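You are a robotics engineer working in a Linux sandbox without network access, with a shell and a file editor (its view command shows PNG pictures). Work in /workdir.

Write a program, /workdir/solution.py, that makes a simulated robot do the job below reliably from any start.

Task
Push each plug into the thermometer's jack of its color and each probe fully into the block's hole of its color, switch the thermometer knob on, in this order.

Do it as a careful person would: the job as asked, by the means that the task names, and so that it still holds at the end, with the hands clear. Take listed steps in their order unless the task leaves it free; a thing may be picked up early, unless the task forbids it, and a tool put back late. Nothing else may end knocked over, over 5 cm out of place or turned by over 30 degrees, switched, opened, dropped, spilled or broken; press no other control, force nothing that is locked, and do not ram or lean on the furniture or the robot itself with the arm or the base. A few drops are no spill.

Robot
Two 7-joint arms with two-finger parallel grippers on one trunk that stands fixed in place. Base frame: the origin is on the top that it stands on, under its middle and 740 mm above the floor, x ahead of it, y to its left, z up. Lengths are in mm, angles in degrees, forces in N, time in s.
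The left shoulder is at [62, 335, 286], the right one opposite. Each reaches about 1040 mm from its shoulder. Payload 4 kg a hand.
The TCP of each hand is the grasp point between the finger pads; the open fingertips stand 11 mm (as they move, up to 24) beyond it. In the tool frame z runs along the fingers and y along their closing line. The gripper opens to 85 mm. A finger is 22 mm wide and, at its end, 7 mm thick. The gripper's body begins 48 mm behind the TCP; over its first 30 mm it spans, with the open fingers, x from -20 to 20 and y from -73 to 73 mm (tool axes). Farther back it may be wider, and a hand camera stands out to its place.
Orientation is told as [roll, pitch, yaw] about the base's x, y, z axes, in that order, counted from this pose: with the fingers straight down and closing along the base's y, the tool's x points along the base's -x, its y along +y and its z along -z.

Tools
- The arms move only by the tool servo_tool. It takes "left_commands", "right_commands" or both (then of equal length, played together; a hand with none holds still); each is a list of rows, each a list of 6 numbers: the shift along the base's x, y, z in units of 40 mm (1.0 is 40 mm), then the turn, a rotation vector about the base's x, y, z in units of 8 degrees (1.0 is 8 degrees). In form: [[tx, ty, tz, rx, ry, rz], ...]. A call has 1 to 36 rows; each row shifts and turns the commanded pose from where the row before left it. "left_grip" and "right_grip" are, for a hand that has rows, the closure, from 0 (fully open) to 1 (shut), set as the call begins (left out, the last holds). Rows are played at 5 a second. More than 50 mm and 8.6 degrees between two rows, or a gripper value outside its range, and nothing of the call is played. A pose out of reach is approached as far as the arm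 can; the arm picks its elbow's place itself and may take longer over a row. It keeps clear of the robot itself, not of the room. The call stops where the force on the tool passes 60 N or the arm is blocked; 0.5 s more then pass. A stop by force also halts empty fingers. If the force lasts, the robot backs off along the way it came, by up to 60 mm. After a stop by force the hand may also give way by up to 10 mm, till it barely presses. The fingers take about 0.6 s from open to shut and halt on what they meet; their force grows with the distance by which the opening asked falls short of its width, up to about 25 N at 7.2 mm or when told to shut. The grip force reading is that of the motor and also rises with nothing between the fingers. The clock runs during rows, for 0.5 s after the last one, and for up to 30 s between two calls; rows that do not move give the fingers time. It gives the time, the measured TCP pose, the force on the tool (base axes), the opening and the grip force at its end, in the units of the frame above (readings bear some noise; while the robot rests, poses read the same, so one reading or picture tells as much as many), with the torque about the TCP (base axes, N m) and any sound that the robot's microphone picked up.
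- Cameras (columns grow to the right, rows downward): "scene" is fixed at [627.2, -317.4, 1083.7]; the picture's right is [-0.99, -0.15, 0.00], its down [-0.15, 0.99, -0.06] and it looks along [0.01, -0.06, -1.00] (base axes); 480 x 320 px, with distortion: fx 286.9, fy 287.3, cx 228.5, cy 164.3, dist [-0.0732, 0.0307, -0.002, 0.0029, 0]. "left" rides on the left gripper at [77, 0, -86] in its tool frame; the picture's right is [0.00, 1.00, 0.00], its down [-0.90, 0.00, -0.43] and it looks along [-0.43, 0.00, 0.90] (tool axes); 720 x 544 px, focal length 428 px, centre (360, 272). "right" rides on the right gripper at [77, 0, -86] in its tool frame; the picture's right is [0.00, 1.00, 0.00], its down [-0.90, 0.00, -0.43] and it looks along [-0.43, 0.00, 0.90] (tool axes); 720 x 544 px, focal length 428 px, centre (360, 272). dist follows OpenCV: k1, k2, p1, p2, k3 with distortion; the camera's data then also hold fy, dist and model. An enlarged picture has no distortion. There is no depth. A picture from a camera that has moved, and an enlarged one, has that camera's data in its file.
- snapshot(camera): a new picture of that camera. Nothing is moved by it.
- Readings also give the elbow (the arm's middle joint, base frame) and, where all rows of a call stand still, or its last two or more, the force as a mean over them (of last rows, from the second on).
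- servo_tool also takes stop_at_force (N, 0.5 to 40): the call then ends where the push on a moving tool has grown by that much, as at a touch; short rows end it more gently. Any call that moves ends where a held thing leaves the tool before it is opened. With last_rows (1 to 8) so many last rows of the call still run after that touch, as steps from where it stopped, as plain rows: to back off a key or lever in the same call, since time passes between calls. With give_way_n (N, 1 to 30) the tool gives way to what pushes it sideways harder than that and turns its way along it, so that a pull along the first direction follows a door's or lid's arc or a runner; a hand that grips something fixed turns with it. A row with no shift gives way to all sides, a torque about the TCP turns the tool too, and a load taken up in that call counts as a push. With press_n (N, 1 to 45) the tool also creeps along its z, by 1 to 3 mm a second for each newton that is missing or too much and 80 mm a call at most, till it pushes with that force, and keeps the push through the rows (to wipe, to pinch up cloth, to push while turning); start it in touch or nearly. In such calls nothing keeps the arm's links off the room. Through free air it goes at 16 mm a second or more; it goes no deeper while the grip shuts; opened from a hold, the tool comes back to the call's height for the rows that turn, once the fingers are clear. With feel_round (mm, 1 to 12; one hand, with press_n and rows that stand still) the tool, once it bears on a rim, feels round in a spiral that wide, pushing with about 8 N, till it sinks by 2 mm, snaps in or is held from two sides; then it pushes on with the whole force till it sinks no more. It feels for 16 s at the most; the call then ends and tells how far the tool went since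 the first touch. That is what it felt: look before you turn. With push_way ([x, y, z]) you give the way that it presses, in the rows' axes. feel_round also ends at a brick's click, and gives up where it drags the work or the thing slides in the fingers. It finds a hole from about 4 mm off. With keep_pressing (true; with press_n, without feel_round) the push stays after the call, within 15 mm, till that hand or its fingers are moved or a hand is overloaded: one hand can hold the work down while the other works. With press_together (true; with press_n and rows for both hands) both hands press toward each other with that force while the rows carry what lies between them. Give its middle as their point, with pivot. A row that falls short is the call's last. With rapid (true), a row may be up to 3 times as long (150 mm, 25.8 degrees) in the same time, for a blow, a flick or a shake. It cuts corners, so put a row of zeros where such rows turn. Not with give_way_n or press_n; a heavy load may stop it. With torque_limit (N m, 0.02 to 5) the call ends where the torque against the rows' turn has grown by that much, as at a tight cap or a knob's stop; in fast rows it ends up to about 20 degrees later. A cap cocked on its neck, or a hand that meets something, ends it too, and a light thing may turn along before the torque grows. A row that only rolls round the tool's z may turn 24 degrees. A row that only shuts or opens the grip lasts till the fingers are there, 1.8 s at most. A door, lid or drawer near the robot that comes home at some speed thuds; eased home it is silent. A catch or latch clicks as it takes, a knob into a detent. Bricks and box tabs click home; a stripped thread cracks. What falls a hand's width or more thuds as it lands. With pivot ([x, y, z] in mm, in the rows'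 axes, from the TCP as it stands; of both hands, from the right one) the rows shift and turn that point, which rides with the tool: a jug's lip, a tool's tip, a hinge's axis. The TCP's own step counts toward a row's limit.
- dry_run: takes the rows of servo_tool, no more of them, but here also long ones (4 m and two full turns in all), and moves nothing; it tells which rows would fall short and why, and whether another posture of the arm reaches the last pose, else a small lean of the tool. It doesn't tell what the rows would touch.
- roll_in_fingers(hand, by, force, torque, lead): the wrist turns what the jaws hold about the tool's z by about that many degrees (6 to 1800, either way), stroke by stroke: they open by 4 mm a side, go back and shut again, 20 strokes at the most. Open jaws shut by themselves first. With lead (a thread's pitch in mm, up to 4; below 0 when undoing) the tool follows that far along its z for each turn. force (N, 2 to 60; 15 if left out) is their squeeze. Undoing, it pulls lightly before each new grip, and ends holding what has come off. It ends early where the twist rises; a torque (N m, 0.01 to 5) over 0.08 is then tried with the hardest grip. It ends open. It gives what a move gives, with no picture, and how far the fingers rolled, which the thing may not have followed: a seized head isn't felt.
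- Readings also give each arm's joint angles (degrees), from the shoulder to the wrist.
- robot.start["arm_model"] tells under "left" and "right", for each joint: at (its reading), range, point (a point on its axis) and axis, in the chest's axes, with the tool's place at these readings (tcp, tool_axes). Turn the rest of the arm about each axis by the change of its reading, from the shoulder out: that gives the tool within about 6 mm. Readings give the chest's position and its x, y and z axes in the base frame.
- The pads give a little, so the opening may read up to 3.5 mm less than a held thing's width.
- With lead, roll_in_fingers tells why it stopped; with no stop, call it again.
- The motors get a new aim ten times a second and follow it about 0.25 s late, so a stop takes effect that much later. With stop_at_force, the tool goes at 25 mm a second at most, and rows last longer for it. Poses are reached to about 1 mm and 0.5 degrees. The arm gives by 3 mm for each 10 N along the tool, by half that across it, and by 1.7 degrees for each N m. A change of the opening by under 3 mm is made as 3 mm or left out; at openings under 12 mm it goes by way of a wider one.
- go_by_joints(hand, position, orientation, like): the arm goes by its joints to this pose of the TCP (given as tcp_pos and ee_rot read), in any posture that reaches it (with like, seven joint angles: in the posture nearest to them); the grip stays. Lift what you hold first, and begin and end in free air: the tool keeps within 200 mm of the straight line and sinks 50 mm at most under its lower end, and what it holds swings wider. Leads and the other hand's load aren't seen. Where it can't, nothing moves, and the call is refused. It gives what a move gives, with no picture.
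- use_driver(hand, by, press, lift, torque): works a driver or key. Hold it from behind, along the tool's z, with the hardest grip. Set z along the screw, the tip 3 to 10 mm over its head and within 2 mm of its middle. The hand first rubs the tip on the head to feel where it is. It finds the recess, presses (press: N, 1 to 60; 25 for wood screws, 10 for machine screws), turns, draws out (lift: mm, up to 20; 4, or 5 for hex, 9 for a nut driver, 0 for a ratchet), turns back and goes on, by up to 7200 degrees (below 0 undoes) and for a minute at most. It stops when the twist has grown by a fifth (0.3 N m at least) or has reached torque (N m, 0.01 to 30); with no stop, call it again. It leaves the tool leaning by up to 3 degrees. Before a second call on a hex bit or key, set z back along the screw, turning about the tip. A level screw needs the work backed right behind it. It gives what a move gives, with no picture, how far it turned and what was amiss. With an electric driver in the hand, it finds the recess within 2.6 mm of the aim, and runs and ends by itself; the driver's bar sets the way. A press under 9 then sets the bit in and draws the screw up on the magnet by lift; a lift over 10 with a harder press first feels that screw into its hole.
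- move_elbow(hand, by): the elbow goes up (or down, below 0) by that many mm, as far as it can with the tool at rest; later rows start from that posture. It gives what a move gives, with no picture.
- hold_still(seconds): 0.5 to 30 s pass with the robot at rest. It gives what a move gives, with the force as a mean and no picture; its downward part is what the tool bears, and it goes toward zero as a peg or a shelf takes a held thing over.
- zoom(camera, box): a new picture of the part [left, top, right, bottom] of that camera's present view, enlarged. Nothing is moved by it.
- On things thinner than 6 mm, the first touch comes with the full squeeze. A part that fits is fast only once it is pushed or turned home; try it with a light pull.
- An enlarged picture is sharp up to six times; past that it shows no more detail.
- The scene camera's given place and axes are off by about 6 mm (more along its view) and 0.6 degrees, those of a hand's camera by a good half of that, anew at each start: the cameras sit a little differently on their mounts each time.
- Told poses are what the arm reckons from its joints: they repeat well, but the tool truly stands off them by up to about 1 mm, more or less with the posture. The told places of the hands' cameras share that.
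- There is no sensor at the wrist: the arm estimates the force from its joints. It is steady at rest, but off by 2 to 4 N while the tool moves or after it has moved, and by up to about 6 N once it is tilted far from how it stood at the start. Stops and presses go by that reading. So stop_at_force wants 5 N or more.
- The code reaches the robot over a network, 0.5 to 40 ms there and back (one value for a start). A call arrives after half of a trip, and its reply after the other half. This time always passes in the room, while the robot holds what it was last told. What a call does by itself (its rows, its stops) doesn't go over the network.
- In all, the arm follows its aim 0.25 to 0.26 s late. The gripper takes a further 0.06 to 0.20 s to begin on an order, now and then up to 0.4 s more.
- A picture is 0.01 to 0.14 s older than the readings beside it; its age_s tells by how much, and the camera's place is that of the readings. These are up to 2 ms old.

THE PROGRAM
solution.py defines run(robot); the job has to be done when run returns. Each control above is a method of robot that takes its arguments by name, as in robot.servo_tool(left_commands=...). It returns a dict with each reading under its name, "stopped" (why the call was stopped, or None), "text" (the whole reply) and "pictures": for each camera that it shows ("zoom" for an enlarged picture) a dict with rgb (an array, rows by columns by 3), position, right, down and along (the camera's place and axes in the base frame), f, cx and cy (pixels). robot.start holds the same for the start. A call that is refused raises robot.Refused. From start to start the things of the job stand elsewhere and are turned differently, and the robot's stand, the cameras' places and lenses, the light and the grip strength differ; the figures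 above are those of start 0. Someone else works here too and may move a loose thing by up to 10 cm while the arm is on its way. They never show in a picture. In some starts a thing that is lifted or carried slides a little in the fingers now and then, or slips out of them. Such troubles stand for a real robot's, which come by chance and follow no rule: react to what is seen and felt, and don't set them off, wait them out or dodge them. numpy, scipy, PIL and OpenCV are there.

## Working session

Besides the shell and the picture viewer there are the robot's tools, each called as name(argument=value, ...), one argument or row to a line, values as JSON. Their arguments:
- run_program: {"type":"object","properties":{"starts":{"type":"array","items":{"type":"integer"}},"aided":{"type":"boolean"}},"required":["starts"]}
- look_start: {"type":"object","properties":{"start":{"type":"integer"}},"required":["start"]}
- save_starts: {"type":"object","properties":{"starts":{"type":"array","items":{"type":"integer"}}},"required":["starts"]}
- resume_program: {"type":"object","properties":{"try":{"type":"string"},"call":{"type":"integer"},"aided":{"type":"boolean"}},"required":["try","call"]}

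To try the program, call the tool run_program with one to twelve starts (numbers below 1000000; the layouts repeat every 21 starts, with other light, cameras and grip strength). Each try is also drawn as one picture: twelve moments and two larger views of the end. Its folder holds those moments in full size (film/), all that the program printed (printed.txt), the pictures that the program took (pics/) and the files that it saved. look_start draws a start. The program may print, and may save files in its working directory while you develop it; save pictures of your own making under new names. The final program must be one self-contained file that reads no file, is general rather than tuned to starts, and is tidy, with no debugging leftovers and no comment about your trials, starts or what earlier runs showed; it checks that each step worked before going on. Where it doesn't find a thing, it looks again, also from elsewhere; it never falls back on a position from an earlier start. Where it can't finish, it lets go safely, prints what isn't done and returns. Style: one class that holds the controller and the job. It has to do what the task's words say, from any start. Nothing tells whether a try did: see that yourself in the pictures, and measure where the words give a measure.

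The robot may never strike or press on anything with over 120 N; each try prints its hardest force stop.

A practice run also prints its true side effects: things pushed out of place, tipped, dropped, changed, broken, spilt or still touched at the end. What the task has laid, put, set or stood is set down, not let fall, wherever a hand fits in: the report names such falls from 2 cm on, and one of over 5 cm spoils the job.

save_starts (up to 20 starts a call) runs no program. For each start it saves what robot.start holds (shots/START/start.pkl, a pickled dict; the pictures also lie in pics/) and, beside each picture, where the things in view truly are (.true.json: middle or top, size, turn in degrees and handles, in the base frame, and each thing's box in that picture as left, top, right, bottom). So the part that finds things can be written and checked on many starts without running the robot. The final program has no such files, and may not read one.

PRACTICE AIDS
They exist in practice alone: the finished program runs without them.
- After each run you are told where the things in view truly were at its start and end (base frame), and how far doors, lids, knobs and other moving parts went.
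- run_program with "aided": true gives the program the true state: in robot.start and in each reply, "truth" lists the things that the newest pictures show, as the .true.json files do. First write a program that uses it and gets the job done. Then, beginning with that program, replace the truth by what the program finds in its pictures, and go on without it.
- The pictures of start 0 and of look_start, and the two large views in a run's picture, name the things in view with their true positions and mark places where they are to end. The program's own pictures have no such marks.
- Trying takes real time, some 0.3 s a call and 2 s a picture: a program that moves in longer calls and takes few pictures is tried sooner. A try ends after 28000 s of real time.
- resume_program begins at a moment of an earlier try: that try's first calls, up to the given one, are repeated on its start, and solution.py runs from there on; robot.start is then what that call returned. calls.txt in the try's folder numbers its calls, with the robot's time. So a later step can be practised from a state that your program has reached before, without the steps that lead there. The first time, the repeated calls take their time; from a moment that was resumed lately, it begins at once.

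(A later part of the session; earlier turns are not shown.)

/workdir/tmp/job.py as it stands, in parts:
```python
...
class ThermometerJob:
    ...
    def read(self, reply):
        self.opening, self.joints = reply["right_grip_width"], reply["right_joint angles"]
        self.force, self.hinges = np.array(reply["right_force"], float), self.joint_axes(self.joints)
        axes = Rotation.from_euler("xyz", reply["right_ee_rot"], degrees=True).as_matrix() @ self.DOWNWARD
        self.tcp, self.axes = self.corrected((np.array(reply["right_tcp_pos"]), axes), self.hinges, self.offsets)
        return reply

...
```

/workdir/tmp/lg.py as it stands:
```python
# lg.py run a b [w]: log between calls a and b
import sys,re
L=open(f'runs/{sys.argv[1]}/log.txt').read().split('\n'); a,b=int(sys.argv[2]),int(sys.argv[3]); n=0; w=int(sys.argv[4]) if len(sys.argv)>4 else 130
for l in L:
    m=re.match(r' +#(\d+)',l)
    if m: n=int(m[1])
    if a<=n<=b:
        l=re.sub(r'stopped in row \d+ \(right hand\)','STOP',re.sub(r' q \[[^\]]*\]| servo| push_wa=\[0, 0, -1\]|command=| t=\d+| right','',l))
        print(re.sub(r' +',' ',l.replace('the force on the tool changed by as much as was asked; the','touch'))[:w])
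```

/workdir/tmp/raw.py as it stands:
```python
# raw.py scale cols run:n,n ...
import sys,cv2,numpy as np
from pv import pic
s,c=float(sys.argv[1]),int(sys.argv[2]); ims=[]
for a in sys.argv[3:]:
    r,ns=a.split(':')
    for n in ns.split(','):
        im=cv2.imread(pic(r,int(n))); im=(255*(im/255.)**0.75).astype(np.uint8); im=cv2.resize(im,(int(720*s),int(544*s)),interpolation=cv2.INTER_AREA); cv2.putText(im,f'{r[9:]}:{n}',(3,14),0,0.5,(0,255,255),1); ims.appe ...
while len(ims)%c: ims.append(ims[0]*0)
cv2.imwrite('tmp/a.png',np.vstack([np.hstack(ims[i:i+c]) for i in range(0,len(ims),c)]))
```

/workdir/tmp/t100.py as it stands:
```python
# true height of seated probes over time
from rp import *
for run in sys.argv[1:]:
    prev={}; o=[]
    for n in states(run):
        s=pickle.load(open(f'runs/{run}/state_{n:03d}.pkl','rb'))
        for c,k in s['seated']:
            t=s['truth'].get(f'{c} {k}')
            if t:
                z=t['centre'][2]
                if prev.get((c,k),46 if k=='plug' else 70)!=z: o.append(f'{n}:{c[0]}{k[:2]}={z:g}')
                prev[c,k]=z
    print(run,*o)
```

```bash
cd /workdir; tail -n 48 src/e_job.py; cat src/d_move.py
```

```text
            self.shift(-70 * self.axes[:, 2])
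        raise self.Setback("the knob does not turn to ON")

    # ------------------------------------------------------------------ the job

    def work(self):
        """Does the job's three steps, each only once the one before it is done."""
        if not self.attempt(self.survey):
            raise self.Setback("the work could not be surveyed")
        order = self.lead_order()
        # Cords come off in the reverse order of their laying, or they end up linked. Those from the
        # left lie lowest between the racks, and have to come out before any other spans that gap;
        # so those from the right are parked in front, the inner ones before the outermost is drawn
        # across them.
        parked = []
        for group in (order[:-1], order[-1:]):
            self.install_all("plug", group)
            for colour in reversed(group):
                if colour in self.from_right:
                    self.attempt(self.park, (colour, "probe"))
                    parked.append(colour)
        self.check_row("plug")
        self.install_all("probe", [colour for colour in order[::-1] if colour not in parked] + parked[::-1])
        self.check_row("probe")
        # The cords have pulled on the plugs since, so those are checked once more.
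        self.check_row("plug")
        self.switched_on = self.attempt(self.switch_on)

    def run(self):
        """Puts the left arm out of the way, works, withdraws and tells what is not done."""
        with suppress(self.robot.Refused):
            self.robot.go_by_joints(hand="left", position=[150, 20, 420], orientation=[0, 0, -30],
                                    like=[70, 0, 0, 100, 0, 80, 120])
        try:
            self.work()
        except self.troubles as trouble:
            print(f"Giving up: {trouble}.")
            self.recover()
        if self.racks:
            self.go_home()
        undone = [f"the {colour} {kind} is not fully in" for kind, colour in product(self.PARTS, self.COLOURS)
                  if (colour, kind) not in self.home]
        undone += [] if self.switched_on else ["the knob is not on"]
        print(f"Not done: {'; '.join(undone)}." if undone else "All plugs and probes are in, and the knob is on.")


def run(robot):
    ThermometerJob(robot).run()
    # ------------------------------------------------------------------ reach and clearance

    def posture(self, pose, spare=0.0):
        """Joint angles for a pose with the forearm unrolled; None near a limit or singularity."""
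        tcp, axes = pose
        line = tcp - self.hand * axes[:, 2] - self.shoulder
        reach = np.linalg.norm(line)
        if not 300 < reach < self.upper + self.fore - 9 - spare:
            return None
        at_shoulder, at_wrist = (np.degrees(np.arccos((a * a + reach ** 2 - b * b) / (2 * a * reach)))
                                 for a, b in ((self.upper, self.fore), (self.fore, self.upper)))
        bend = self.angle_between(line, axes[:, 2]) - at_wrist
        if not -40 < bend < 112 - spare / 2:
            return None
        hinge = self.unit(np.cross(line, axes[:, 2]))
        arm = self.turn(hinge, -at_shoulder) @ line / reach
        roll = np.degrees(np.arctan2(axes[:, 0] @ hinge, -axes[:, 1] @ hinge))
        if abs(roll) > 160 - spare or arm[2] < -0.2:
            return None
        swing = self.bearing(arm)
        twist = np.degrees(np.arctan2(hinge @ np.cross(self.heading(swing + 90), arm),
                                      hinge @ self.heading(swing + 90)))
        return np.array([swing, self.angle_between(arm, UP), twist, at_shoulder + at_wrist, 0, bend, roll])

    def strain(self, pose):
        """A cost for poses close to the shoulder, or with the wrist straight or rolled far."""
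        joints = self.posture(pose)
        return 1.5 * max(0, joints[3] - 108) + 0.5 * max(0, 10 - joints[5]) + max(0, -100 - joints[6])

    def hand_balls(self, opening):
        """Balls (x, y, z, radius in the tool frame) that cover the fingers, and the rest."""
        tip, half = self.finger_reach(opening), opening / 2
        fingers = [(x, side * (half + 3.5), tip - z, 4.5)
                   for x, side, z in product((-7, 0, 7), (-1, 1), (4, 12, 20, 28))]
        body = [(0, side * y, z, radius) for side in (-1, 1) for y, z, radius in (
            (half + 9, tip - 32, 12), (half + 17, tip - 54, 14), (half / 2 + 38, -55, 15),
            (52, -74, 17), (24, -68, 21), (0, -68, 21))]
        body += [(x, y, z, 6) for x, y, z in product((75, 93), (-9, 9), (-106, -84))]
        body += [(58, y, -148, 26) for y in (-26, 0, 26)]
        body += [(-42, y, z, 15) for y, z in product((-10, 10), (-97, -120))]
        body += [(0, 0, -z, 46) for z in range(125, 330, 40)]
        return np.array(fingers, float), np.array(body, float)

    def rod_distance(self, points, part, tail=10.0):
        """How far points are from the surface of a part and of a straight `tail` of its cord."""
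        size = self.PARTS[part.kind]
        offset = points - part.centre
        along = offset @ part.axis
        return np.min([np.linalg.norm(offset - np.clip(along, low, high)[:, None] * part.axis, axis=1) - radius
                       for low, high, radius in ((3 - size.half, size.half, size.radius),
                                                 (-size.half - size.pin, size.half + tail, 2.2))], 0)

    def clearance(self, pose, balls, table=True):
        """The least gap between balls on the tool and the table, wall, racks and seated parts."""
        points = pose[0] + balls[:, :3] @ pose[1].T
        gaps = [points[:, 2] if table else np.full(len(points), np.inf)]
        if self.table:
            inward = (points - self.table.front) @ self.table.inward
            gaps.append(self.TABLE_DEPTH - inward)
            # Nothing is known of the room beside the table, so the arm does not stretch out there.
            gaps.append(np.maximum(inward + 110, 850 - np.linalg.norm((points - self.shoulder)[:, :2], axis=1)))
        boxes = [(self.on_rack(rack, 0, (rack.back - rack.front) / 2), rack.yaw, self.RACK_HALF,
                  (rack.back + rack.front) / 2, rack.top) for rack in self.racks.values()]
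        if "plug" in self.racks:
            meter = self.racks["plug"]
            boxes.append((self.on_rack(meter, *self.KNOB_PLACE), meter.yaw, 8, 15, self.KNOB_TOP))
        for centre, yaw, length, width, top in boxes:
            local = np.abs((points - centre) @ self.turn(UP, yaw)) - (length, width, 0)
            local[:, 2] = points[:, 2] - top
            gaps.append(np.linalg.norm(np.maximum(local, 0), axis=1) + np.minimum(local.max(1), 0))
        gaps += [self.rod_distance(points, self.seated_part(*name)) for name in self.seated]
        return float((np.min(gaps, 0) - balls[:, 3]).min())

    @staticmethod
    def between(start, end, about, step, turn=7.5):
        """Poses from after `start` up to `end` that carry the tool's point `about` straight."""
        first, last = (tcp + axes @ about for tcp, axes in (start, end))
        spin = Rotation.from_matrix(end[1] @ start[1].T).as_rotvec(degrees=True)
        length = np.linalg.norm(last - first) + np.radians(np.linalg.norm(spin)) * np.linalg.norm(about)
        count = int(max(1, np.ceil(length / step), np.ceil(np.linalg.norm(spin) / turn)))
        shares = np.arange(1, count + 1) / count
        turned = Rotation.from_rotvec(np.outer(shares, spin), degrees=True).as_matrix() @ start[1]
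        return [(first + share * (last - first) - axes @ about, axes) for share, axes in zip(shares, turned)]

    def drawn_in(self, poses, about, centre, limit):
        """The poses, shifted level so that the tool's point `about` strays no farther from
        `centre` than `limit`, or than it is in the first or last of them."""
        offsets = [tcp + axes @ about - centre for tcp, axes in poses]
        limit = max(limit, np.linalg.norm(offsets[0]), np.linalg.norm(offsets[-1]))
        excess = [np.linalg.norm(offset[:2]) - np.sqrt(max(limit ** 2 - offset[2] ** 2, 0)) for offset in offsets]
        return [(tcp - max(over, 0) * self.unit(offset * (1, 1, 0)), axes)
                for (tcp, axes), offset, over in zip(poses, offsets, excess)]

    def raised(self, pose, level, draw, ease):
        """A pose lifted to `level`, drawn toward the shoulder and eased toward an unbent wrist."""
        tcp, axes = pose
        lift, outward = max(level - tcp[2], 0), self.unit((tcp - self.shoulder) * (1, 1, 0))
        easy = self.unit(outward / 2 - UP)
        tilt = self.turn(self.unit(np.cross(axes[:, 2], easy)),
                         ease * min(lift / 80, 1) * self.angle_between(axes[:, 2], easy))
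        return tcp + lift * UP - outward * min(draw, lift / 2), tilt @ axes

    def route(self, goal, height):
        """Poses that lead to the goal at `height` or as much above it as needed; None if none."""
        start, balls = (self.tcp, self.axes), np.vstack(self.hand_balls(self.opening))
        if self.held:
            size = self.PARTS[self.held.kind]
            rod = self.held.centre + np.outer(np.linspace(2 - size.half - size.pin, size.half, 9), self.held.axis)
            balls = np.vstack([balls, np.c_[rod, np.full(9, 3.0)]])
        margin = min(8.0, self.clearance(start, balls) - 1.5, self.clearance(goal, balls) - 1.5)
        middle = (start[0] + goal[0]) / 2
        outward = self.unit((middle - self.shoulder) * (1, 1, 0))
        upright = (self.shoulder * (1, 1, 0) + outward * min(540, (middle - self.shoulder) @ outward)
                   + middle[2] * UP, self.leaning(outward, UP, 0))
        for ease, via, rise, draw in product((0, 0.4, 0.8), ([], [upright]), (0, 30, 70, 120, 180), (0, 60)):
            level = max(height, min(start[0][2], goal[0][2])) + rise
            stops = [start] + [self.raised(pose, level, draw, ease) for pose in [start] + via + [goal]] + [goal]
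            poses = [start] + [pose for a, b in zip(stops, stops[1:]) if a[0] is not b[0]
                               for pose in self.between(a, b, np.zeros(3), 22 if self.held else 36)]
            poses = self.drawn_in(poses, -self.hand * UP, self.shoulder, self.upper + self.fore - 25)
            if self.held and (self.held.colour, "plug") in self.seated:
                poses = self.drawn_in(poses, self.held.centre + 30 * self.held.axis,
                                      self.socket(self.racks["plug"], self.held.colour) + 40 * UP, self.SLACK_REACH)
            poses = [pose for a, b in zip(poses, poses[1:]) for pose in self.between(a, b, np.zeros(3), 45, 8)]
            joints = [self.posture(pose) for pose in poses]
            wound = np.sum(self.wrap(np.diff([self.bearing(axes[:, 1]) for _, axes in poses])))
            if (all(q is not None for q in joints[6:] + joints[-1:]) and not (self.held and abs(wound) > 240)
                    and np.all(np.abs(np.diff([q[6] for q in joints if q is not None])) < 60)
                    and all(self.clearance(pose, balls) >= margin for pose in poses)):
                return poses
        return None

    # ------------------------------------------------------------------ motion

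    def read(self, reply):
        self.opening, self.joints = reply["right_grip_width"], reply["right_joint angles"]
        self.force, self.hinges = np.array(reply["right_force"], float), self.joint_axes(self.joints)
        axes = Rotation.from_euler("xyz", reply["right_ee_rot"], degrees=True).as_matrix() @ self.DOWNWARD
        self.tcp, self.axes = self.corrected((np.array(reply["right_tcp_pos"]), axes), self.hinges, self.offsets)
        return reply

    def play(self, poses, rest=0, **options):
        """Leads the tool through poses, then rests for some rows. Returns the last reply."""
        rows, (tcp, axes) = [], (self.tcp, self.axes)
        for pose in poses:
            spin = Rotation.from_matrix(pose[1] @ axes.T).as_rotvec(degrees=True)
            rows.append([*((pose[0] - tcp) / 40).tolist(), *(spin / 8).tolist()])
            tcp, axes = pose
        rows += [[0.0] * 6] * rest
        for first in range(0, len(rows), 36):
            reply = self.read(self.robot.servo_tool(right_commands=rows[first:first + 36], **options))
            self.snapped |= "snap" in reply["text"]
            if reply["stopped"]:
                break
        return reply

    def move(self, pose, step=20.0, about=(0.0, 0.0, 0.0), **options):
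        return self.play(self.between((self.tcp, self.axes), pose, np.array(about), step), **options)

    def shift(self, offset, step=20.0, **options):
        return self.move((self.tcp + offset, self.axes), step, **options)

    def settle(self, pose, about):
        """Moves to a pose and trims what the arm misses sideways at the tool's point `about`."""
        self.move(pose, about=about, rest=1)
        for _ in range(2):
            miss = (pose[0] + pose[1] @ about - self.tcp - self.axes @ about) * (1, 1, 0)
            if np.linalg.norm(miss) < 0.8:
                break
            self.shift(miss, rest=1)

    def open_to(self, width):
        return self.play([], rest=3, right_grip=float(np.clip(1 - width / 85, 0, 1)))

    def open_wide(self):
        """Opens the empty hand. Fingers that lie level among cords first dip and draw out lengthwise,
        so that a cord on them slides off."""
        tips, back = self.tcp + self.axes @ self.PADS, -self.axes[:, 2] * (1, 1, 0)
        for lean in (55, 45, 35) if self.axes[2, 2] > -0.5 else ():
            axes = self.leaning(UP, self.unit(back), lean)
            poses = [(tips - axes @ self.PADS - draw * axes[:, 2], axes) for draw in (10, 90)]
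            if all(self.posture(pose, 6) is not None for pose in poses):
                self.play(self.between((self.tcp, self.axes), poses[0], self.PADS, 20) + self.between(*poses, self.PADS, 20))
                break
        self.open_to(85)

    def load(self):
        """How hard the hand bears down, against the reading before it last felt its way down."""
        return self.force[2] - self.unloaded[2]

    def press(self, force, poses=(), rest=6, **options):
        self.play(poses, rest, press_n=float(np.clip(force + self.unloaded[2], 1, 45)), push_way=[0, 0, -1], **options)

    def ease_off(self):
        """Takes back a press, which otherwise outlasts its call."""
        self.press(3)

    def lower(self, depth, early, step=3.0):
        """Lowers the hand till it touches something. True if it did.

        The force reading can jump as the arm sets off, so a touch in the first `early` mm
        only counts when it comes again.
        """
        top, self.unloaded = self.tcp[2], self.force
        for _ in range(3):
            touched = self.shift((top - depth - self.tcp[2]) * UP, step, stop_at_force=6)["stopped"]
            if not touched or top - self.tcp[2] > early:
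                break
        return bool(touched)

    def travel(self, goal, height=0.0):
        """Goes to a pose by a clear route."""
        for _ in range(5):
            poses = self.route(goal, height)
            if poses:
                before, stopped = self.force, self.play(poses, rest=1)["stopped"] or ""
                if np.linalg.norm(self.force) > np.linalg.norm(before) + 12 or "passed its limit" in stopped:
                    self.shift(30 * UP)
                    raise self.Setback("the hand has met something on its way")
                if not stopped and 2 < np.linalg.norm(self.tcp - goal[0]) < 12:
                    self.move(goal, rest=1)
                self.check_hold()
                if np.linalg.norm(self.tcp - goal[0]) < 5 and np.trace(self.axes.T @ goal[1]) > 2.997:
                    return
                # A tug of the cord reads as if the part had left the fingers.
                if "left the tool" in stopped:
                    continue
            elif self.held:
                break
            self.unwind(self.tcp * (1, 1, 0) + max(self.tcp[2], 190) * UP, self.axes)
        raise self.Setback("the hand does not get where it is sent")

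    def unwind(self, tcp, axes):
        """Lifts the hand and takes it to a pose, or near it, with the arm in its usual posture."""
        self.shift(max(0, 190 - self.tcp[2]) * UP)
        if abs(self.joints[2]) > 45:
            with suppress(self.robot.Refused):
                self.read(self.robot.move_elbow(hand="right", by=300))
        angles = Rotation.from_matrix(axes @ self.DOWNWARD).as_euler("xyz", degrees=True)
        for draw in (0, 60, 120):
            place = tcp + draw * self.unit((self.shoulder - tcp) * (1, 1, 0))
            joints = self.posture((place, axes))
            if joints is None:
                continue
            for like in (joints.tolist(), self.joints):
                with suppress(self.robot.Refused):
                    self.read(self.robot.go_by_joints(hand="right", position=place.tolist(),
                                                      orientation=angles.tolist(), like=like))
                    return

    def go_home(self):
        """Takes the empty hand high over the table's edge, and the arm into its usual posture."""
        outward = self.unit((self.racks["plug"].centre - self.shoulder) * (1, 1, 0))
        home = self.shoulder + 560 * outward + 40 * UP, self.leaning(UP, -outward, 48)
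        with suppress(self.Setback):
            self.travel(home, self.safe_height())
        if np.abs(self.posture(home) - self.joints).max() > 45:
            self.unwind(*home)

    def holding(self):
        return bool(self.held) and self.opening > 0.6 * self.held_width - 1.1

    def check_hold(self):
        if self.held and not self.holding():
            raise self.Setback("it slipped from the fingers")

    # ------------------------------------------------------------------ looking about

    def look(self):
        return self.view_of(self.robot.snapshot(camera="right")["pictures"]["right"])

    def look_closely(self, view, point):
        """An enlarged picture of a point of the tool frame, which an ordinary view helps to aim."""
        x, y = self.project(view, view.tool[0] + view.tool[1] @ point).round().astype(int).tolist()
        y = min(y, view.shade.shape[0] - 45)
        return self.view_of(self.robot.zoom(camera="right", box=[x - 60, y - 45, x + 60, y + 45])["pictures"]["zoom"])

    def safe_height(self):
        """How high the empty hand travels to pass over the cords of what is seated."""
        return max([120.0] + [self.RACKS[kind].top + 150 for _, kind in self.seated])

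    def look_at(self, target, distance, tilt=12.0, swing=0.0):
        """Takes a picture of a place from about that distance, tilt and swing round it."""
        _, lift, swivel, _, roll, bend, _ = self.joints
        if self.racks and (lift < -10 or abs(swivel) > 60 or abs(roll) > 90 or bend < 0):
            self.go_home()
        home = self.table.yaw - 90 if self.table else self.bearing(self.shoulder - target)
        balls = np.vstack(self.hand_balls(self.opening))
        choices = product((0, 40, 90, 160), (0, -12, 12, 24), (0, -25, 25, -50, 50, -75))
        for farther, steeper, aside in sorted(choices, key=lambda c: c[0] / 3 + abs(c[1]) + abs(c[2]) / 3):
            side, slant = self.heading(home + swing + aside), np.radians(tilt + steeper)
            axes = self.leaning(UP, side, 74.5 - tilt - steeper)
            camera = target + (distance + farther) * (UP * np.cos(slant) + side * np.sin(slant))
            pose = camera - axes @ self.CAMERA, axes
            if (self.posture(pose, 10) is not None and self.clearance(pose, balls) > 30
                    and self.route(pose, self.safe_height())):
                self.travel(pose, self.safe_height())
                return self.look()
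        raise self.Setback("no place to look from")

    def update_racks(self, view):
        """Measures anew the racks that the view shows, and returns their kinds."""
        seen = set()
        for kind, rack in self.racks.items():
            for half in (10, 130):
                found = self.find_rack(view, kind, rack.centre, half, rack)
                found = found and self.refine_rack(view, found)
                if found:
                    self.racks[kind] = found
                    seen.add(kind)
                    break
        return seen

    def survey(self):
        """Finds the thermometer, the block and the table, and calibrates the hand camera."""
        for direction in (5, -20, 30, 5):
            target = (self.shoulder + 520 * self.heading(direction)) * (1, 1, 0)
            view = self.look_at(target, 520, 10 if direction else 25)
            racks = {kind: self.find_rack(view, kind, target, 320) for kind in self.RACKS}
            table = all(racks.values()) and self.find_table(view, racks["plug"])
            if table:
                break
        else:
            raise self.Setback("the thermometer and the block are not to be seen")
        self.racks, self.table = racks, table
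        middle = sum(rack.centre for rack in racks.values()) / 2
        views = [view] + [self.look_at(middle, *stance)
                          for stance in ((300, 15, 0), (300, 8, 45), (280, 25, -60), (240, 42, 0))]
        for kind, rack in racks.items():
            found = filter(None, (self.find_rack(view, kind, rack.centre, 60) for view in views))
            self.racks[kind] = max(found, key=lambda seen: seen.faintest)
        mount, offsets, error = self.calibrate(views)
        if error > 0.6 or min(rack.faintest for rack in self.racks.values()) < 0.4:
            raise self.Setback("the pictures of the sockets do not agree")
        self.mount, self.offsets = mount, offsets
        for view in views:
            view.origin, view.axes = self.mounted(view, mount, offsets)
        self.play([], rest=1)
        self.update_racks(views[1])
        self.table = self.find_table(views[0], self.racks["plug"]) or self.table

    def note_parts(self, view, colours):
        """Remembers where the view shows loose parts, and returns the names of those."""
        found = {}
        for colour in colours:
            for part in reversed(self.find_parts(view, colour)):
                found[colour, part.kind] = part
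        self.loose.update(found)
        return set(found)

    def table_point(self, along, inward):
        """A point of the table, measured along it from the thermometer and in from its edge."""
        middle = (self.racks["plug"].centre - self.table.front) @ self.table.along
        return self.table.front + (middle + along) * self.table.along + inward * self.table.inward

    def sweep(self, wanted, looks=1):
        """Looks over the table, part by part, till all the wanted parts have been seen."""
        self.loose, self.overview = {}, []
        for along, inward, distance, tilt, swing in ((-90, 190, 460, 8, 0), (230, 180, 430, 15, -30),
                                                     (0, 230, 380, 0, 0), (-200, 200, 380, 15, 40),
                                                     (380, 220, 400, 20, -45), (0, 80, 380, 25, 0)):
            view = self.look_at(self.table_point(along, inward), distance, tilt, swing)
            self.update_racks(view)
            self.note_parts(view, self.COLOURS)
            self.overview.append(view)
            if set(wanted) <= set(self.loose) and len(self.overview) >= looks:
                break
```

```bash
cd /workdir; export PYTHONPATH=$PYTHONPATH:tmp; python tmp/ev2.py 055_start237 | sed -n 12,13p; python tmp/lg.py 055_start237 551 600 | cut -c1-170; python tmp/t100.py 055_start237
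```

```text
551 blue probe 555 turn(green,-80) pop 582 SNAG 582 lay(974,102,130) 598 lay(954,76,150) 613 seat arch-1 pt=-0.8,5.4 pt=-0.4,0.3 pt=0.5,-0.2 639 < enter False 639 draw_out arch-1 654 brush 666 brush pt=0.4,-0.5 out=6.5 out=4 felt=2.5 out=2.5 felt=2.8 out=2.5 snap felt=2.1 out=5.5 felt=2.2 out=3.5 746 draw_out 
755 blue probe out=11 felt=2.7 out=2.5 felt=Non out=2.5 felt=1.6 out=1.5 798 draw_out 803 !! draw_out it slipped from the fingers 
 #551 3 [791.2 227.3 151.9] F [ 1. -1.6 1.3] w 27.7 
< push_on_end 0.04
> install ((blue,probe))
> clear_socket ((blue,probe))
 #552 10 [802.8 182.7 234.2] F [ 0.7 -1.1 0.7] w 27.7 
 #553 3 grip=0.0 [802.8 183.1 234.3] F [ 0.3 -1.4 1. ] w 84.7 
 #554 7 [734.8 231.8 217. ] F [ 1.5 -1.5 1.4] w 84.7 
 #555 snapshot
< cords_near {'purple', 'green'}
< cords_near {'purple', 'green'}
> turn_part ((green,probe),-80)
 #556 3 grip=0.65 [735. 231.7 216.8] F [ 1.5 -1.2 1.4] w 30.0 
 #557 11 [693.3 280.5 182.9] F [-0.1 -0.4 0.6] w 30.0 
 #558 3 [694. 280.1 145.2] F [1.3 0.1 0.9] w 30.0 
 #559 8 stop_at=6 [694.2 280.1 122.9] F [ 2.2 -1.8 0.1] w 30.0 
 #560 4 grip=1.0 [694.1 279.9 123. ] F [ 1.9 -2.2 0.3] w 13.3 
 #561 19 press_n=10.9 [692.5 280.1 123. ] F [-3.2 -5.5 10.7] w 13.3 
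 #562 6 press_n=3.9 [692.5 280. 123. ] F [-1.6 -3.7 4.8] w 13.3 
 #563 3 grip=0.65 [693.2 280.7 121.6] F [ 0.5 -1.2 1.1] w 30.4 
 #564 16 [694.4 280.1 123.3] F [1.1 0.2 0.1] w 30.4 
 #565 4 [693.6 280.9 197. ] F [ 0.9 -2.1 0.9] w 30.4 heard: pop
 #566 3 grip=0.0 [693.3 279.5 193.5] F [ 1.4 -1.7 0.5] w 85.1 
 #567 11 [735.4 232.4 216.2] F [ 0.6 -1.8 1.3] w 85.1 
 #568 snapshot
< cords_near set()
< cords_near {'purple'}
 #569 3 grip=0.0 [735.5 232.6 216.2] F [ 0.6 -1.8 1.3] w 85.1 
> sweep (((blue,probe)))
 #570 9 [624. 89.4 345.4] F [-0.2 -1.9 1.5] w 85.1 
 #571 snapshot
loose (<red probe c=[523.8 109.9 7. ] hd=2 sl=0 m=0.07>,<yellow probe c=[618.8 61. 7. ] hd=4 sl=-0 m=0.10>,<blue probe c=[974.8 10
< entangled False
> inspect ((blue,probe))
 #572 15 [945.3 39. 145.9] F [ 1.3 -0.2 0.7] w 85.1 
 #573 snapshot
< inspect (<blue probe c=[974.4 103.3 7. ] hd=131 sl=0 m=0.04>,<view 573>)
 truth [992.1 81.3 7. ] hd 130.0 tilt 90 err [ 1.9 -0.8 -0. ]
< choose_grip <grip 33 10 7 r0 cost 7>
< choose_grip None
> hover (<blue probe c=[974.4 103.3 7. ] hd=131 sl=0 m=0.04>,<view 573>,<grip 33 10 7 r0 cost 7>)
 #574 3 grip=0.47 [945.3 39. 145.8] F [ 1.3 -0.3 0.8] w 45.2 
 #575 22 [963.9 113.4 81.9] F [ 1.9 -0.6 -0.3] w 45.2 
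 #576 snapshot
< hover <blue probe c=[974.2 102.6 7. ] hd=130 sl=-0 m=0.28>
 truth [992.1 77.1 7. ] hd 129.0 tilt 90 err [1.5 2.7 0. ]
> pick (<blue probe c=[974.2 102.6 7. ] hd=130 sl=-0 m=0.28>,<grip 33 10 7 r0 cost -1>)
 #577 3 grip=0.66 [964.1 113.3 82.1] F [ 1.9 -0.7 -0. ] w 29.3 
 #578 3 [964. 111.8 42.4] F [-0.3 -0.8 -0.6] w 29.3 
 #579 7 stop_at=6 [964.6 111.3 25.9] F [ 0.4 -0.1 2.7] w 29.6 
 #580 4 grip=1.0 [964.8 110.9 26.4] F [-0.2 -0.7 3.4] w 13.7 
 #581 4 [963.9 111.4 68.5] F [ 1.8 0.1 -1. ] w 13.7 
 #582 snapshot
< snagged True
> let_go (<blue probe c=[974.2 102.6 7. ] hd=130 sl=-0 m=0.28>)
 #583 17 stop_at=6 [964.4 111.4 26.7] F [ 0.6 0.2 -0.2] w 13.7 STOP: touch
 #584 3 grip=0.67 [964.4 111.3 26.6] F [ 0.6 0.5 -0.7] w 28.5 
 #585 4 [951.3 121.8 96.7] F [ 0.9 -2.1 -1.8] w 28.5 
> inspect ((blue,probe))
 #586 21 [944.8 37.5 144.6] F [ 0.9 -0.2 1.9] w 28.5 
 #587 snapshot
< inspect (<blue probe c=[977.1 102. 7. ] hd=139 sl=-0 m=0.04>,<view 587>)
 truth [998.4 82. 7. ] hd 138.0 tilt 90 err [ 1.2 0.1 -0. ]
< choose_grip <grip 33 0 -7 r0 cost 107>
< choose_grip <grip 35 0 -35 r0 cost 19>
> hover (<blue probe c=[977.1 102. 7. ] hd=139 sl=-0 m=0.04>,<view 587>,<grip 35 0 -35 r0 cost 19>)
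 #588 3 grip=0.47 [944.9 37.4 144.7] F [ 0.7 -0.3 2.1] w 45.2 
 #589 22 [997.6 83.3 81.1] F [ 2.1 -1.8 -1. ] w 45.2 
 #590 snapshot
< hover <blue probe c=[977. 102.1 6.9] hd=138 sl=0 m=0.06>
 truth [998.4 82. 7. ] hd 138.0 tilt 90 err [ 1. 0.1 -0.1]
> pick (<blue probe c=[977. 102.1 6.9] hd=138 sl=0 m=0.06>,<grip 35 0 -35 r0 cost -1>)
 #591 3 grip=0.82 [997.7 83.2 81.2] F [ 2.2 -1.9 -0.7] w 15.2 
 #592 3 [998. 82.9 42.9] F [ 1.6 -0.2 0.7] w 15.2 
 #593 7 stop_at=6 [998.4 83.3 26.4] F [ 0.1 -0.9 2.9] w 15.2 
 #594 4 grip=1.0 [998.6 83.5 26.3] F [ 0.7 -1.2 2.8] w 4.2 
 #595 4 [998.1 82.9 69.5] F [ 1. 0.1 -1.7] w 4.2 
 #596 snapshot
< snagged False
> lay_down ()
 #597 21 [764. 130.7 343. ] F [ 0. -1.7 -0.9] w 4.2 
 #598 22 [978.8 62.3 55.7] F [ 1. -1. -0.5] w 4.2 
> let_go (<blue probe c=[954. 76.8 7. ] hd=150 sl=0>)
 #599 12 stop_at=6 [978.5 61.7 26.3] F [ 1. -0.4 0.3] w 4.2 STOP: touch
 #600 3 grip=0.79 [978.5 61.7 26.4] F [ 1.2 -0. -0.3] w 17.9 
055_start237 568:gpr=162 571:gpr=291 573:gpr=92 576:gpr=8 582:gpr=28 587:gpr=7 596:gpr=27 603:gpr=6 615:gpr=25 617:gpr=21 619:gpr=10 621:gpr=11 626:gpr=6 642:gpr=22 646:gpr=6 672:gpr=8 677:gpr=6 693:gpr=7 693:bpr=73 758:bpr=81 772:bpr=73 783:bpr=72 811:bpr=82 946:bpr=73 981:bpr=79 996:bpr=73 1027:bpr=76 1075:ppr=73 1075:ypr=73 1075:bpr=81 1075:rpr=73 1085:ppr=70 1085:ypr=70 1085:bpr=76 1085:rpr=70
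```

```bash
cd /workdir; export PYTHONPATH=$PYTHONPATH:tmp; grep -n -B12 "row 1 steps" runs/055_start237/log.txt runs/055_start237/printed.txt | cut -c1-200 | tail -30; python tmp/raw.py 0.7 2 055_start237:555,568; for s in 224 226 233 235; do python tmp/ev2.py 055_start$s | cut -c1-330; done
```

```text
runs/055_start237/log.txt-1175-    #741 t=1251 servo command=3 grip=0.68 [753.7 235.  153.1] q [-59  82 -58  78 -30  48 120] F [ 2.7 -2.4  0.4] w 27.0 
runs/055_start237/log.txt-1176-    #742 t=1252 servo command=4 [753.9 234.3 157.4] q [-59  81 -58  78 -30  48 120] F [ 2.8 -2.2 -0.2] w 27.0 
runs/055_start237/log.txt-1177-    #743 snapshot right
runs/055_start237/log.txt-1178-< standing_out 3.50
runs/055_start237/log.txt-1179-    #744 t=1254 servo command=8 [727.5 237.2 147.3] q [-58  63 -61 107 -43  -1 111] F [ 1.  -0.8  2.9] w 27.0 
runs/055_start237/log.txt-1180-    #745 t=1256 servo command=4 [735.3 275.3 112.3] q [-53  70 -61 102 -40  -6 111] F [ 0.3 -2.7  1.3] w 27.0 
runs/055_start237/log.txt-1181-    #746 t=1262 servo command=4 grip=1.0 [734.7 275.3 113.4] q [-52  69 -61 102 -41  -5 111] F [-1.2 -1.3  3.2] w 13.7 
runs/055_start237/log.txt-1182-> draw_out ()
runs/055_start237/log.txt-1183-    #747 t=1269 servo command=32 [735.3 274.9 115.5] q [-53  70 -62 103 -44  -6 114] F [ 0.1 -0.7 -1.6] w 13.7 
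runs/055_start237/log.txt-1184-    #748 t=1276 servo command=32 [734.7 276.1 118.9] q [-52  69 -62 102 -44  -5 114] F [ 2.1 -0.4 -2.1] w 13.7 
runs/055_start237/log.txt-1185-    #749 t=1283 servo command=32 [734.4 275.3 121.2] q [-52  68 -60 102 -42  -4 111] F [-0.4 -1.5 -1.3] w 12.9 
runs/055_start237/log.txt-1186-    #750 t=1285 servo command=32 [741.6 274.8 121.8] q [-46  64 -45  87 -36  28 108] F [ 1.1 -3.2  0.7] w 12.9 stopped in row 4 (right hand): the held thing left the too
runs/055_start237/log.txt:1187:    #751 REFUSED servo_tool row 1 steps farther than a row can; nothing moved
--
runs/055_start237/printed.txt:1:Setback in install blue probe - row 1 steps farther than a row can; nothing moved
055_start224 
18 purple plug 38 lay(510,91,120) 52 seat snap out=-0.5 felt=0.0 
83 green plug 106 seat snap out=-1 felt=-0.2 
136 yellow plug 161 lay(771,51,0) 175 seat snap out=0 felt=-0.1 
206 red plug 233 lay(750,51,0) 248 seat snap out=0 felt=-0.2 
279 red probe park 288 examine 
293 yellow probe park 311 lay(475,107,23) 
314 blue plug 334 lay(771,51,0) 352 seat snap out=0 felt=-0.1 
384 blue probe park 405 lay(857,53,153) 408 check_row out=-1 out=-1 out=-0.5 out=0 out=-2 
411 green probe 426 seat arch-1 pt=0.4,-0.5 snap out=-1 felt=0.5 
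460 purple probe 478 seat arch-1 pt=0.6,0.2 snap out=-0.5 felt=0.5 
510 blue probe 528 seat arch-1 540 brush 552 brush pt=-0.,-0.7 snap out=-1 felt=-0.1 
585 yellow probe 590 turn(green,80) 603 turn(green,80) pop 665 examine thud, thud 673 examine 677 examine 699 !! pick the fingers did not close on it alone 
699 yellow probe 751 examine 759 examine 767 examine 775 tow 775 haul 779 !! haul_in there is no way to grip it 
779 red probe 799 lay(432,109,23) 816 seat arch-1 pt=0.6,0.3 snap out=2 out=-1 felt=0.1 
856 yellow probe 909 examine 917 examine 925 examine 933 tow 933 haul 937 !! haul_in there is no way to grip it 
937 yellow probe 989 examine 997 examine 1005 examine 1013 tow 1013 haul 1017 !! haul_in there is no way to grip it 
1017 yellow probe 1069 examine 1077 examine 1085 examine 1093 tow 1093 haul 1097 !! haul_in there is no way to grip it 
1097 yellow probe 1149 examine 1157 examine 1165 examine 1173 tow 1173 haul 1177 !! haul_in there is no way to grip it
055_start226 
18 purple plug 41 lay(704,70,150) 56 seat feel out=None 78 draw_out feel 93 < enter False 93 draw_out 105 brush snap out=0 felt=0.5 
134 green plug 160 seat snap out=0.5 felt=0.3 
187 yellow plug 200 lift_clear 227 lay(898,116,77) 246 lay(763,70,30) 261 seat snap out=0 felt=0.2 
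291 red plug 349 examine 353 examine 357 examine 361 lift_clear 412 examine 433 !! pick the fingers did not close on it alone 
433 red plug 487 examine 491 examine 495 examine 499 lift_clear 550 examine 565 !! lift_clear it lies otherwise than it seemed 
565 red plug 619 examine 623 examine 627 examine 631 lift_clear 682 examine 697 !! lift_clear it lies otherwise than it seemed 
697 red plug 751 examine 755 examine 759 examine 763 lift_clear 814 examine 836 !! pick the fingers did not close on it alone 
836 red plug 890 examine 894 examine 898 examine 902 lift_clear 952 examine 973 !! pick the fingers did not close on it alone 
973 red plug 1027 examine 1031 examine 1035 examine 1039 lift_clear 1090 examine 1105 !! lift_clear it lies otherwise than it seemed
055_start233 
18 purple plug 41 lay(644,60,135) 55 seat feel out=None 75 draw_out snap out=-0.5 felt=-0.2 
112 green plug 136 seat snap out=0 felt=-0.4 
166 yellow plug 181 lift_clear 206 lay(862,110,86) 215 tow 215 lift_clear 240 lay(867,110,86) 269 examine 286 lay(755,70,45) thud 300 FORCE 302 !! pick the fingers did not close on it alone 
302 yellow plug 323 lay(696,80,15) thud, thud 352 tow 352 lift_clear 440 tow 440 lift_clear 529 tow 529 lift_clear 580 !! install it does not come to lie well 
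580 red plug 603 lay(756,70,45) 618 seat feel snap out=-0.5 felt=-0.1 
646 yellow plug 702 tow 702 lift_clear 791 tow 791 lift_clear 881 tow 881 lift_clear 970 tow 970 lift_clear 1021 !! install it does not come to lie well 
1021 yellow plug 1076 tow 1076 lift_clear 1165 tow 1165 lift_clear 1254 tow 1254 lift_clear 1343 tow 1343 lift_clear 1394 !! install it does not come to lie well 
1394 yellow plug 1449 tow 1449 lift_clear 1538 tow 1538 lift_clear 1627 tow 1627 lift_clear 1716 tow 1716 lift_clear 1767 !! install it does not come to lie well 
1767 yellow plug 1822 tow 1822 lift_clear 1911 tow 1911 lift_clear 2000 tow 2000 lift_clear 2089 tow 2089 lift_clear 2140 !! install it does not come to lie well
055_start235 
18 purple plug 39 seat snap out=-0.5 felt=-0.1 
69 green plug 94 seat snap out=-1 felt=-0.3 
126 yellow plug 151 lay(765,62,-0) 165 seat snap out=1 felt=-0.5 
197 red plug 224 lay(765,62,-0) 239 seat snap out=0 felt=0.0 
267 red probe park 286 lay(582,48,25) 
289 yellow probe park 307 lay(518,71,15) 
310 blue plug 330 lay(705,52,150) 344 seat snap out=-1.5 felt=0.2 
374 blue probe park 396 lay(956,96,155) 399 check_row out=-0.5 out=-1 out=-1 out=0 out=-2 
402 green probe 417 seat arch-1 pt=0.1,-0.4 snap out=1.5 felt=0.0 
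451 purple probe 471 lay(934,154,165) 485 seat arch-1 pt=-0.5,-0.3 snap out=1.5 felt=0.0 
518 blue probe 536 seat arch-1 548 brush 560 brush pt=-0.1,-0.5 snap out=0 felt=0.1 
593 yellow probe 613 seat arch1 pt=None pt=None pt=None 641 < enter False 641 draw_out arch-1 648 !! seat it has slid to the very tips of the fingers 648 !! lay_down there is no free spot to lay it down 
651 yellow probe 699 examine 704 examine 724 !! pick the fingers did not close on it alone 
724 red probe 742 seat arch-1 pt=0.2,0.4 snap out=1 out=1 felt=0.1 
782 yellow probe 827 examine 835 examine 857 !! pick the fingers did not close on it alone 
857 yellow probe 901 examine 906 examine 913 examine 918 tow 918 haul 922 !! haul_in there is no way to grip it 
922 yellow probe 966 examine 971 examine 981 examine 986 tow 986 haul 990 !! haul_in there is no way to grip it 
990 yellow probe 1034 examine 1039 examine 1046 examine 1051 tow 1051 haul 1055 !! haul_in there is no way to grip it
```

View /workdir/tmp/a.png

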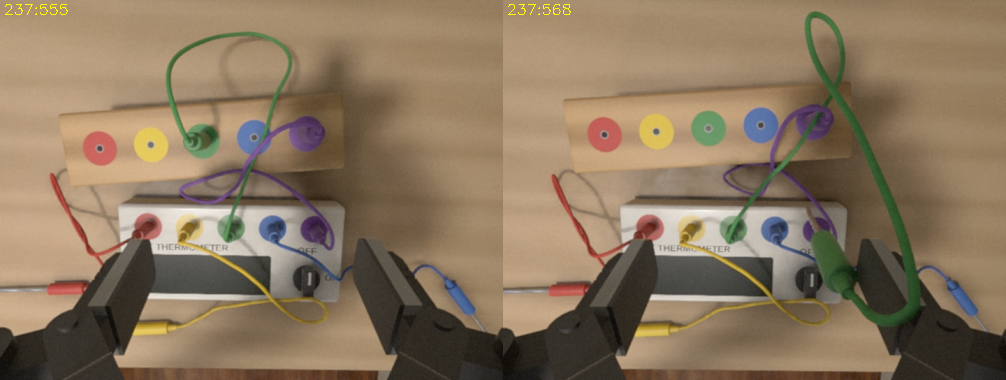

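```bash
cd /workdir; cat > tmp/t140.py <<'E'
import glob,re,os
for f in sorted(glob.glob('runs/0[3-5]*_start*/log.txt')):
    L=open(f).read().split('\n')
    out=[]
    for i,l in enumerate(L):
        m=re.match(r'> turn_part \(\((\w+),(\w+)\),(-?\d+)\)',l)
        if m:
            seg=[]
            for k in L[i+1:i+20]:
                if k.startswith('> '): break
                seg.append(k)
            s=' '.join(seg)
            n=re.search(r'#(\d+)',s)
            out.append(f"{n and n[1]}:{m[1][0]}{m[2][:2]}{m[3]}{' POP' if 'pop' in s else ''}{' STOP' if 'stopped' in s else ''}")
    pops=[re.search(r'#(\d+)',l)[1] for l in L if 'pop' in l and '#' in l]
    if out or pops: print(f.split('/')[1],out,'pops',pops)
E
python tmp/t140.py; export PYTHONPATH=$PYTHONPATH:tmp; python tmp/lg.py 055_start224 588 620 | cut -c1-150; python tmp/raw.py 0.6 3 055_start224:590,603,616 055_start237:555
```

```text
031_start7 ['20:rpr-80'] pops []
032_start0 ['428:ppr80', '442:ppr80', '506:gpr80', '517:gpr80', '528:gpr80', '623:ppr80', '637:ppr80', '651:ppr80', '665:ppr80'] pops []
032_start1 ['446:ppr80', '550:rpr-80'] pops []
032_start2 ['78:ppl-80', '321:ypl-80', '586:gpl-80'] pops []
032_start3 ['276:rpl-80 STOP', '445:ppr80', '459:ppr80', '519:rpr-80', '589:ppr80 STOP', '600:ppr80', '663:gpr-80', '674:gpr-80', '685:gpr-80', '717:gpr-80', '728:gpr-80', '739:gpr-80', '875:gpr-80', '886:gpr-80', '898:gpr-80 POP STOP'] pops ['903']
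032_start4 ['423:ppr80', '437:ppr80'] pops ['817']
032_start5 ['207:ppl-80', '218:ppl-80', '229:ppl-80', '444:ppr80', '458:ppr80', '570:ppr80', '584:ppr80', '598:ppr80', '612:ppr80'] pops []
032_start6 ['441:ppr80'] pops ['583', '636', '684']
032_start7 ['448:ppr80', '464:ppr80'] pops []
032_start8 ['457:ppr80', '471:ppr80', '555:ppr80', '569:ppr80', '599:ppr80', '613:ppr80'] pops []
032_start9 ['176:ppl-80', '408:ppr80', '422:ppr80', '552:ppr80', '566:ppr80', '580:ppr80', '594:ppr80'] pops []
035_start6 [] pops ['60']
036_start44 ['78:ppl-80', '265:rpl-80', '629:ppr80'] pops []
036_start47 [] pops ['102', '159', '240', '300', '370', '430', '514', '567', '705', '761', '834', '891', '1047', '1114', '1202', '1268']
036_start50 [] pops ['93', '150', '221', '274', '399', '594', '653', '760', '817', '967', '1021', '1097', '1232', '1290']
036_start52 ['182:ppl-80', '194:ppl-80', '680:ppr80'] pops []
036_start53 ['606:ppr80'] pops []
036_start55 ['535:ypr80', '605:ppr80', '616:gpr-80'] pops []
036_start56 ['189:ppl-80', '200:ppl-80'] pops []
036_start57 ['563:ypr80'] pops []
036_start59 ['238:rpl-80', '472:ppr80'] pops []
036_start60 ['183:ppl-80', '194:ppl-80', '556:ypr80', '622:ppr80'] pops []
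036_start61 ['534:ppr80', '658:gpr-80', '669:gpr-80', '729:gpr-80', '740:gpr-80', '821:gpr-80', '832:gpr-80'] pops []
036_start62 ['768:ppr80', '779:ppr80', '858:bpr80', '870:ppr80', '913:ppr80', '924:ppr80', '959:ppr80', '970:ppr80', '1014:ppr80 POP STOP', '1025:ppr80'] pops ['1018']
037_start63 ['664:gpr80'] pops []
037_start64 ['493:ppr80', '505:gpr-80', '565:bpr80', '641:ypr80'] pops []
037_start66 ['187:ppl-80', '198:ppl-80'] pops []
037_start67 ['171:ppl-80', '183:ppl-80', '747:ppr80'] pops ['543', '651']
037_start68 ['187:ppl-80'] pops []
037_start69 ['197:ppl-80', '208:ppl-80', '554:ppr80'] pops ['656']
037_start70 ['502:gpr-80'] pops []
037_start71 ['724:gpr80'] pops ['576']
037_start72 ['909:gpr80', '983:ypr80'] pops ['83', '141', '657', '770', '1117']
037_start75 ['195:ppl-80', '206:ppl-80', '609:gpr80', '620:gpr80', '886:gpr80', '897:gpr80', '1125:rpr80'] pops ['783', '1042']
037_start79 ['214:ppl-80', '225:ppl-80'] pops ['760', '894', '1031', '1142']
037_start82 ['274:ppl-80', '285:ppl-80', '711:ppr80', '1081:ypr80 STOP'] pops ['177', '594', '814', '924', '1212']
038_start44 ['114:ppl-80'] pops []
038_start82 ['291:rpl-80'] pops []
040_start101 ['155:ppl-80', '166:ppl-80', '553:ppr80', '614:gpr80', '782:ypr-80', '794:ypr-80', '866:ypr-80', '877:ypr-80', '915:ypr-80', '926:ypr-80'] pops []
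040_start103 ['222:ppl-80', '233:ppl-80', '506:gpr-80'] pops []
040_start121 ['671:ppr80', '734:ppr80', '745:gpr80', '886:gpr80', '897:gpr80'] pops []
040_start86 ['151:ppl-80', '162:ppl-80'] pops []
040_start87 ['517:ppr80', '579:gpr80'] pops []
040_start89 ['625:gpr80'] pops []
040_start93 ['506:ppr80', '572:gpr80', '641:gpr80', '652:gpr80', '663:ypr80'] pops []
040_start96 ['508:ppr80', '568:gpr80', '643:gpr80', '654:gpr80'] pops []
040_start98 ['525:ppr80'] pops []
040_start99 ['538:ppr80', '602:gpr80', '677:gpr80', '688:gpr80'] pops ['873']
042_start100 ['612:ppr80', '763:gpr80', '776:gpr80'] pops []
042_start101 ['158:ppl-80', '170:ppl-80', '920:gpr80', '991:gpr80', '1004:gpr80'] pops ['649', '773']
042_start104 ['528:ppr80', '590:gpr80', '687:gpr80', '699:gpr80'] pops []
042_start115 ['525:ppr80', '725:ppr80', '737:ppr80'] pops ['657']
042_start116 ['702:ppr80', '714:ppr80', '790:gpr80', '858:gpr80', '870:gpr80'] pops ['634']
042_start118 ['546:gpr-80', '558:gpr-80'] pops ['725']
042_start121 ['631:ppr80', '789:gpr80 STOP', '801:gpr80'] pops []
042_start123 ['512:gpr-80', '524:gpr-80', '727:ypr80'] pops []
042_start87 ['508:ppr80', '570:gpr80', '646:gpr80'] pops []
042_start93 ['513:ppr80', '577:gpr80', '648:gpr80', '660:gpr80', '672:ypr80'] pops []
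042_start96 ['521:ppr80', '584:gpr80', '596:gpr80'] pops []
044_start126 ['1178:gpr80'] pops ['565', '706', '894', '1082']
044_start127 ['575:ppr80', '638:bpr80', '718:ypr80', '730:ypr80'] pops []
044_start128 ['567:ppr80', '637:gpr80', '649:gpr80'] pops []
044_start130 ['536:ppr80', '600:gpr80'] pops []
044_start131 ['1009:gpr80', '1106:bpr80', '1118:bpr80'] pops []
044_start132 ['86:ppl-80', '539:ppr80'] pops []
044_start133 ['552:gpr-80', '564:gpr-80'] pops []
044_start134 ['570:ppr80'] pops []
044_start139 ['672:ppr80', '736:gpr80'] pops ['529']
044_start140 ['604:gpr80', '747:rpr-80'] pops []
044_start141 ['619:ppr80', '691:gpr80', '834:gpr80', '846:gpr80', '939:ppr80', '951:ppr80'] pops []
044_start145 ['623:ppr80'] pops []
050_start200 ['536:ppr80', '668:gpr80 STOP', '680:gpr80'] pops []
050_start201 ['564:ppr80'] pops []
050_start202 ['682:ppr80'] pops ['538', '893']
050_start203 ['595:gpr80', '686:gpr80', '698:gpr80'] pops []
050_start205 ['670:ppr80'] pops []
050_start206 ['567:ppr80', '631:gpr80'] pops []
050_start207 ['545:ppr80', '557:ppr80'] pops ['691', '831']
050_start208 ['238:ppl-80', '250:ppl-80'] pops []
050_start209 ['646:gpr80', '902:ypr80'] pops []
050_start215 ['689:gpr80', '757:gpr80', '769:gpr80'] pops []
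055_start222 ['551:ppr80', '991:gpr80', '1006:ppr80', '1019:ppr80'] pops ['667', '844']
055_start223 ['561:gpr-80', '574:gpr-80', '587:ppr80'] pops []
055_start224 ['591:gpr80', '604:gpr80'] pops ['618']
055_start225 ['550:ppr80', '678:gpr80', '691:gpr80'] pops []
055_start227 ['763:ppr80', '830:gpr80', '902:gpr80', '915:gpr80'] pops []
055_start229 ['344:rpl-80'] pops []
055_start230 ['521:ppr80'] pops []
055_start237 ['325:ppl-80', '556:gpr-80 POP', '1125:gpr-80', '1138:gpr-80'] pops ['565', '1021']
055_start240 ['604:ppr80', '670:gpr80', '744:gpr80', '757:gpr80', '770:ypr80'] pops []
 #588 7 [677.4 244. 220.5] F [-1. -0.3 -6.6] w 85.2 
 #589 2 [677.8 243.9 216.3] F [-0.6 1.1 -4.5] w 85.2 
 #590 snapshot
< cords_near {'green'}
< cords_near {'green'}
> turn_part ((green,probe),80)
 #591 3 grip=0.65 [678.3 244.2 215.2] F [-2.4 -0.1 -6.2] w 32.0 
 #592 13 [591.1 276.4 183.8] F [-0.3 -0.6 -3.5] w 30.4 
 #593 3 [591.3 276.2 146.5] F [-0.2 -0.8 2. ] w 30.4 
 #594 8 stop_at=6 [591.7 276.5 124.6] F [-1.2 -0.4 2.7] w 30.4 
 #595 4 grip=1.0 [591.1 276.1 124. ] F [-0.2 -0.2 1.7] w 2.4 
 #596 19 press_n=12.0 [593.4 279.7 106.4] F [ 0.6 0.9 11.7] w 2.4 
 #597 6 press_n=5.0 [592.8 278.8 106.7] F [0.6 1.2 6.2] w 2.4 
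 #598 3 grip=0.65 [592.8 278.5 107.3] F [-0.7 -0.4 1.2] w 30.0 
 #599 16 [589.2 274.9 118.9] F [-1.7 0.1 2.2] w 30.4 
 #600 4 [590.3 274.9 189.2] F [-1. -1. 0.8] w 30.4 
 #601 3 grip=0.0 [590.4 275. 188.8] F [-1.1 -0.9 0.5] w 84.8 
 #602 13 [553.7 243.1 216.3] F [-0.1 0.5 -2.1] w 84.8 
 #603 snapshot
< cords_near {'green'}
< cords_near {'green'}
> turn_part ((green,probe),80)
 #604 3 grip=0.65 [553.7 243.4 216.7] F [-1.1 -0.5 -0.1] w 30.0 
 #605 12 [522.8 288.4 183.1] F [ 0.2 -0.1 0.6] w 30.0 
 #606 3 [522.6 288.7 144.2] F [-0.7 0.6 3.3] w 30.0 
 #607 8 stop_at=6 [523.3 288.3 122.7] F [-1. -0.7 5.1] w 30.0 
 #608 4 grip=1.0 [521.2 290.7 123.3] F [-2.9 2.6 4.2] w 13.2 
 #609 19 press_n=13.3 [527.6 285.2 116.9] F [ 2.8 -2.1 7.3] w 2.4 
 #610 6 press_n=6.3 [527.3 284.9 116.5] F [ 1.8 -2.7 5.9] w 2.4 
 #611 3 grip=0.65 [525.8 283.4 116.4] F [-3.3 -2.9 1.2] w 29.6 
 #612 16 [521.9 291.3 121.3] F [-0.4 -2.3 0.7] w 30.4 
 #613 4 [521.8 291.5 192. ] F [-0.2 -1.3 -0.1] w 30.4 
 #614 3 grip=0.0 [521.8 291.5 191.6] F [-0.1 -1.3 -0. ] w 85.2 
 #615 12 [482.5 246.2 216.3] F [-1.1 -0.1 0.7] w 85.2 
 #616 snapshot
< cords_near set()
< cords_near {'green'}
 #617 3 grip=0.0 [482.5 246.1 216. ] F [-1.2 -0.1 0.7] w 85.2 
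> sweep (((yellow,probe)))
 #618 10 [619.8 90.7 345.8] F [-1.9 -0.2 -0.2] w 85.2 heard: pop
 #619 snapshot
 #620 11 [873.3 65.7 302.3] F [-1.1 0.6 0. ] w 85.2 
```

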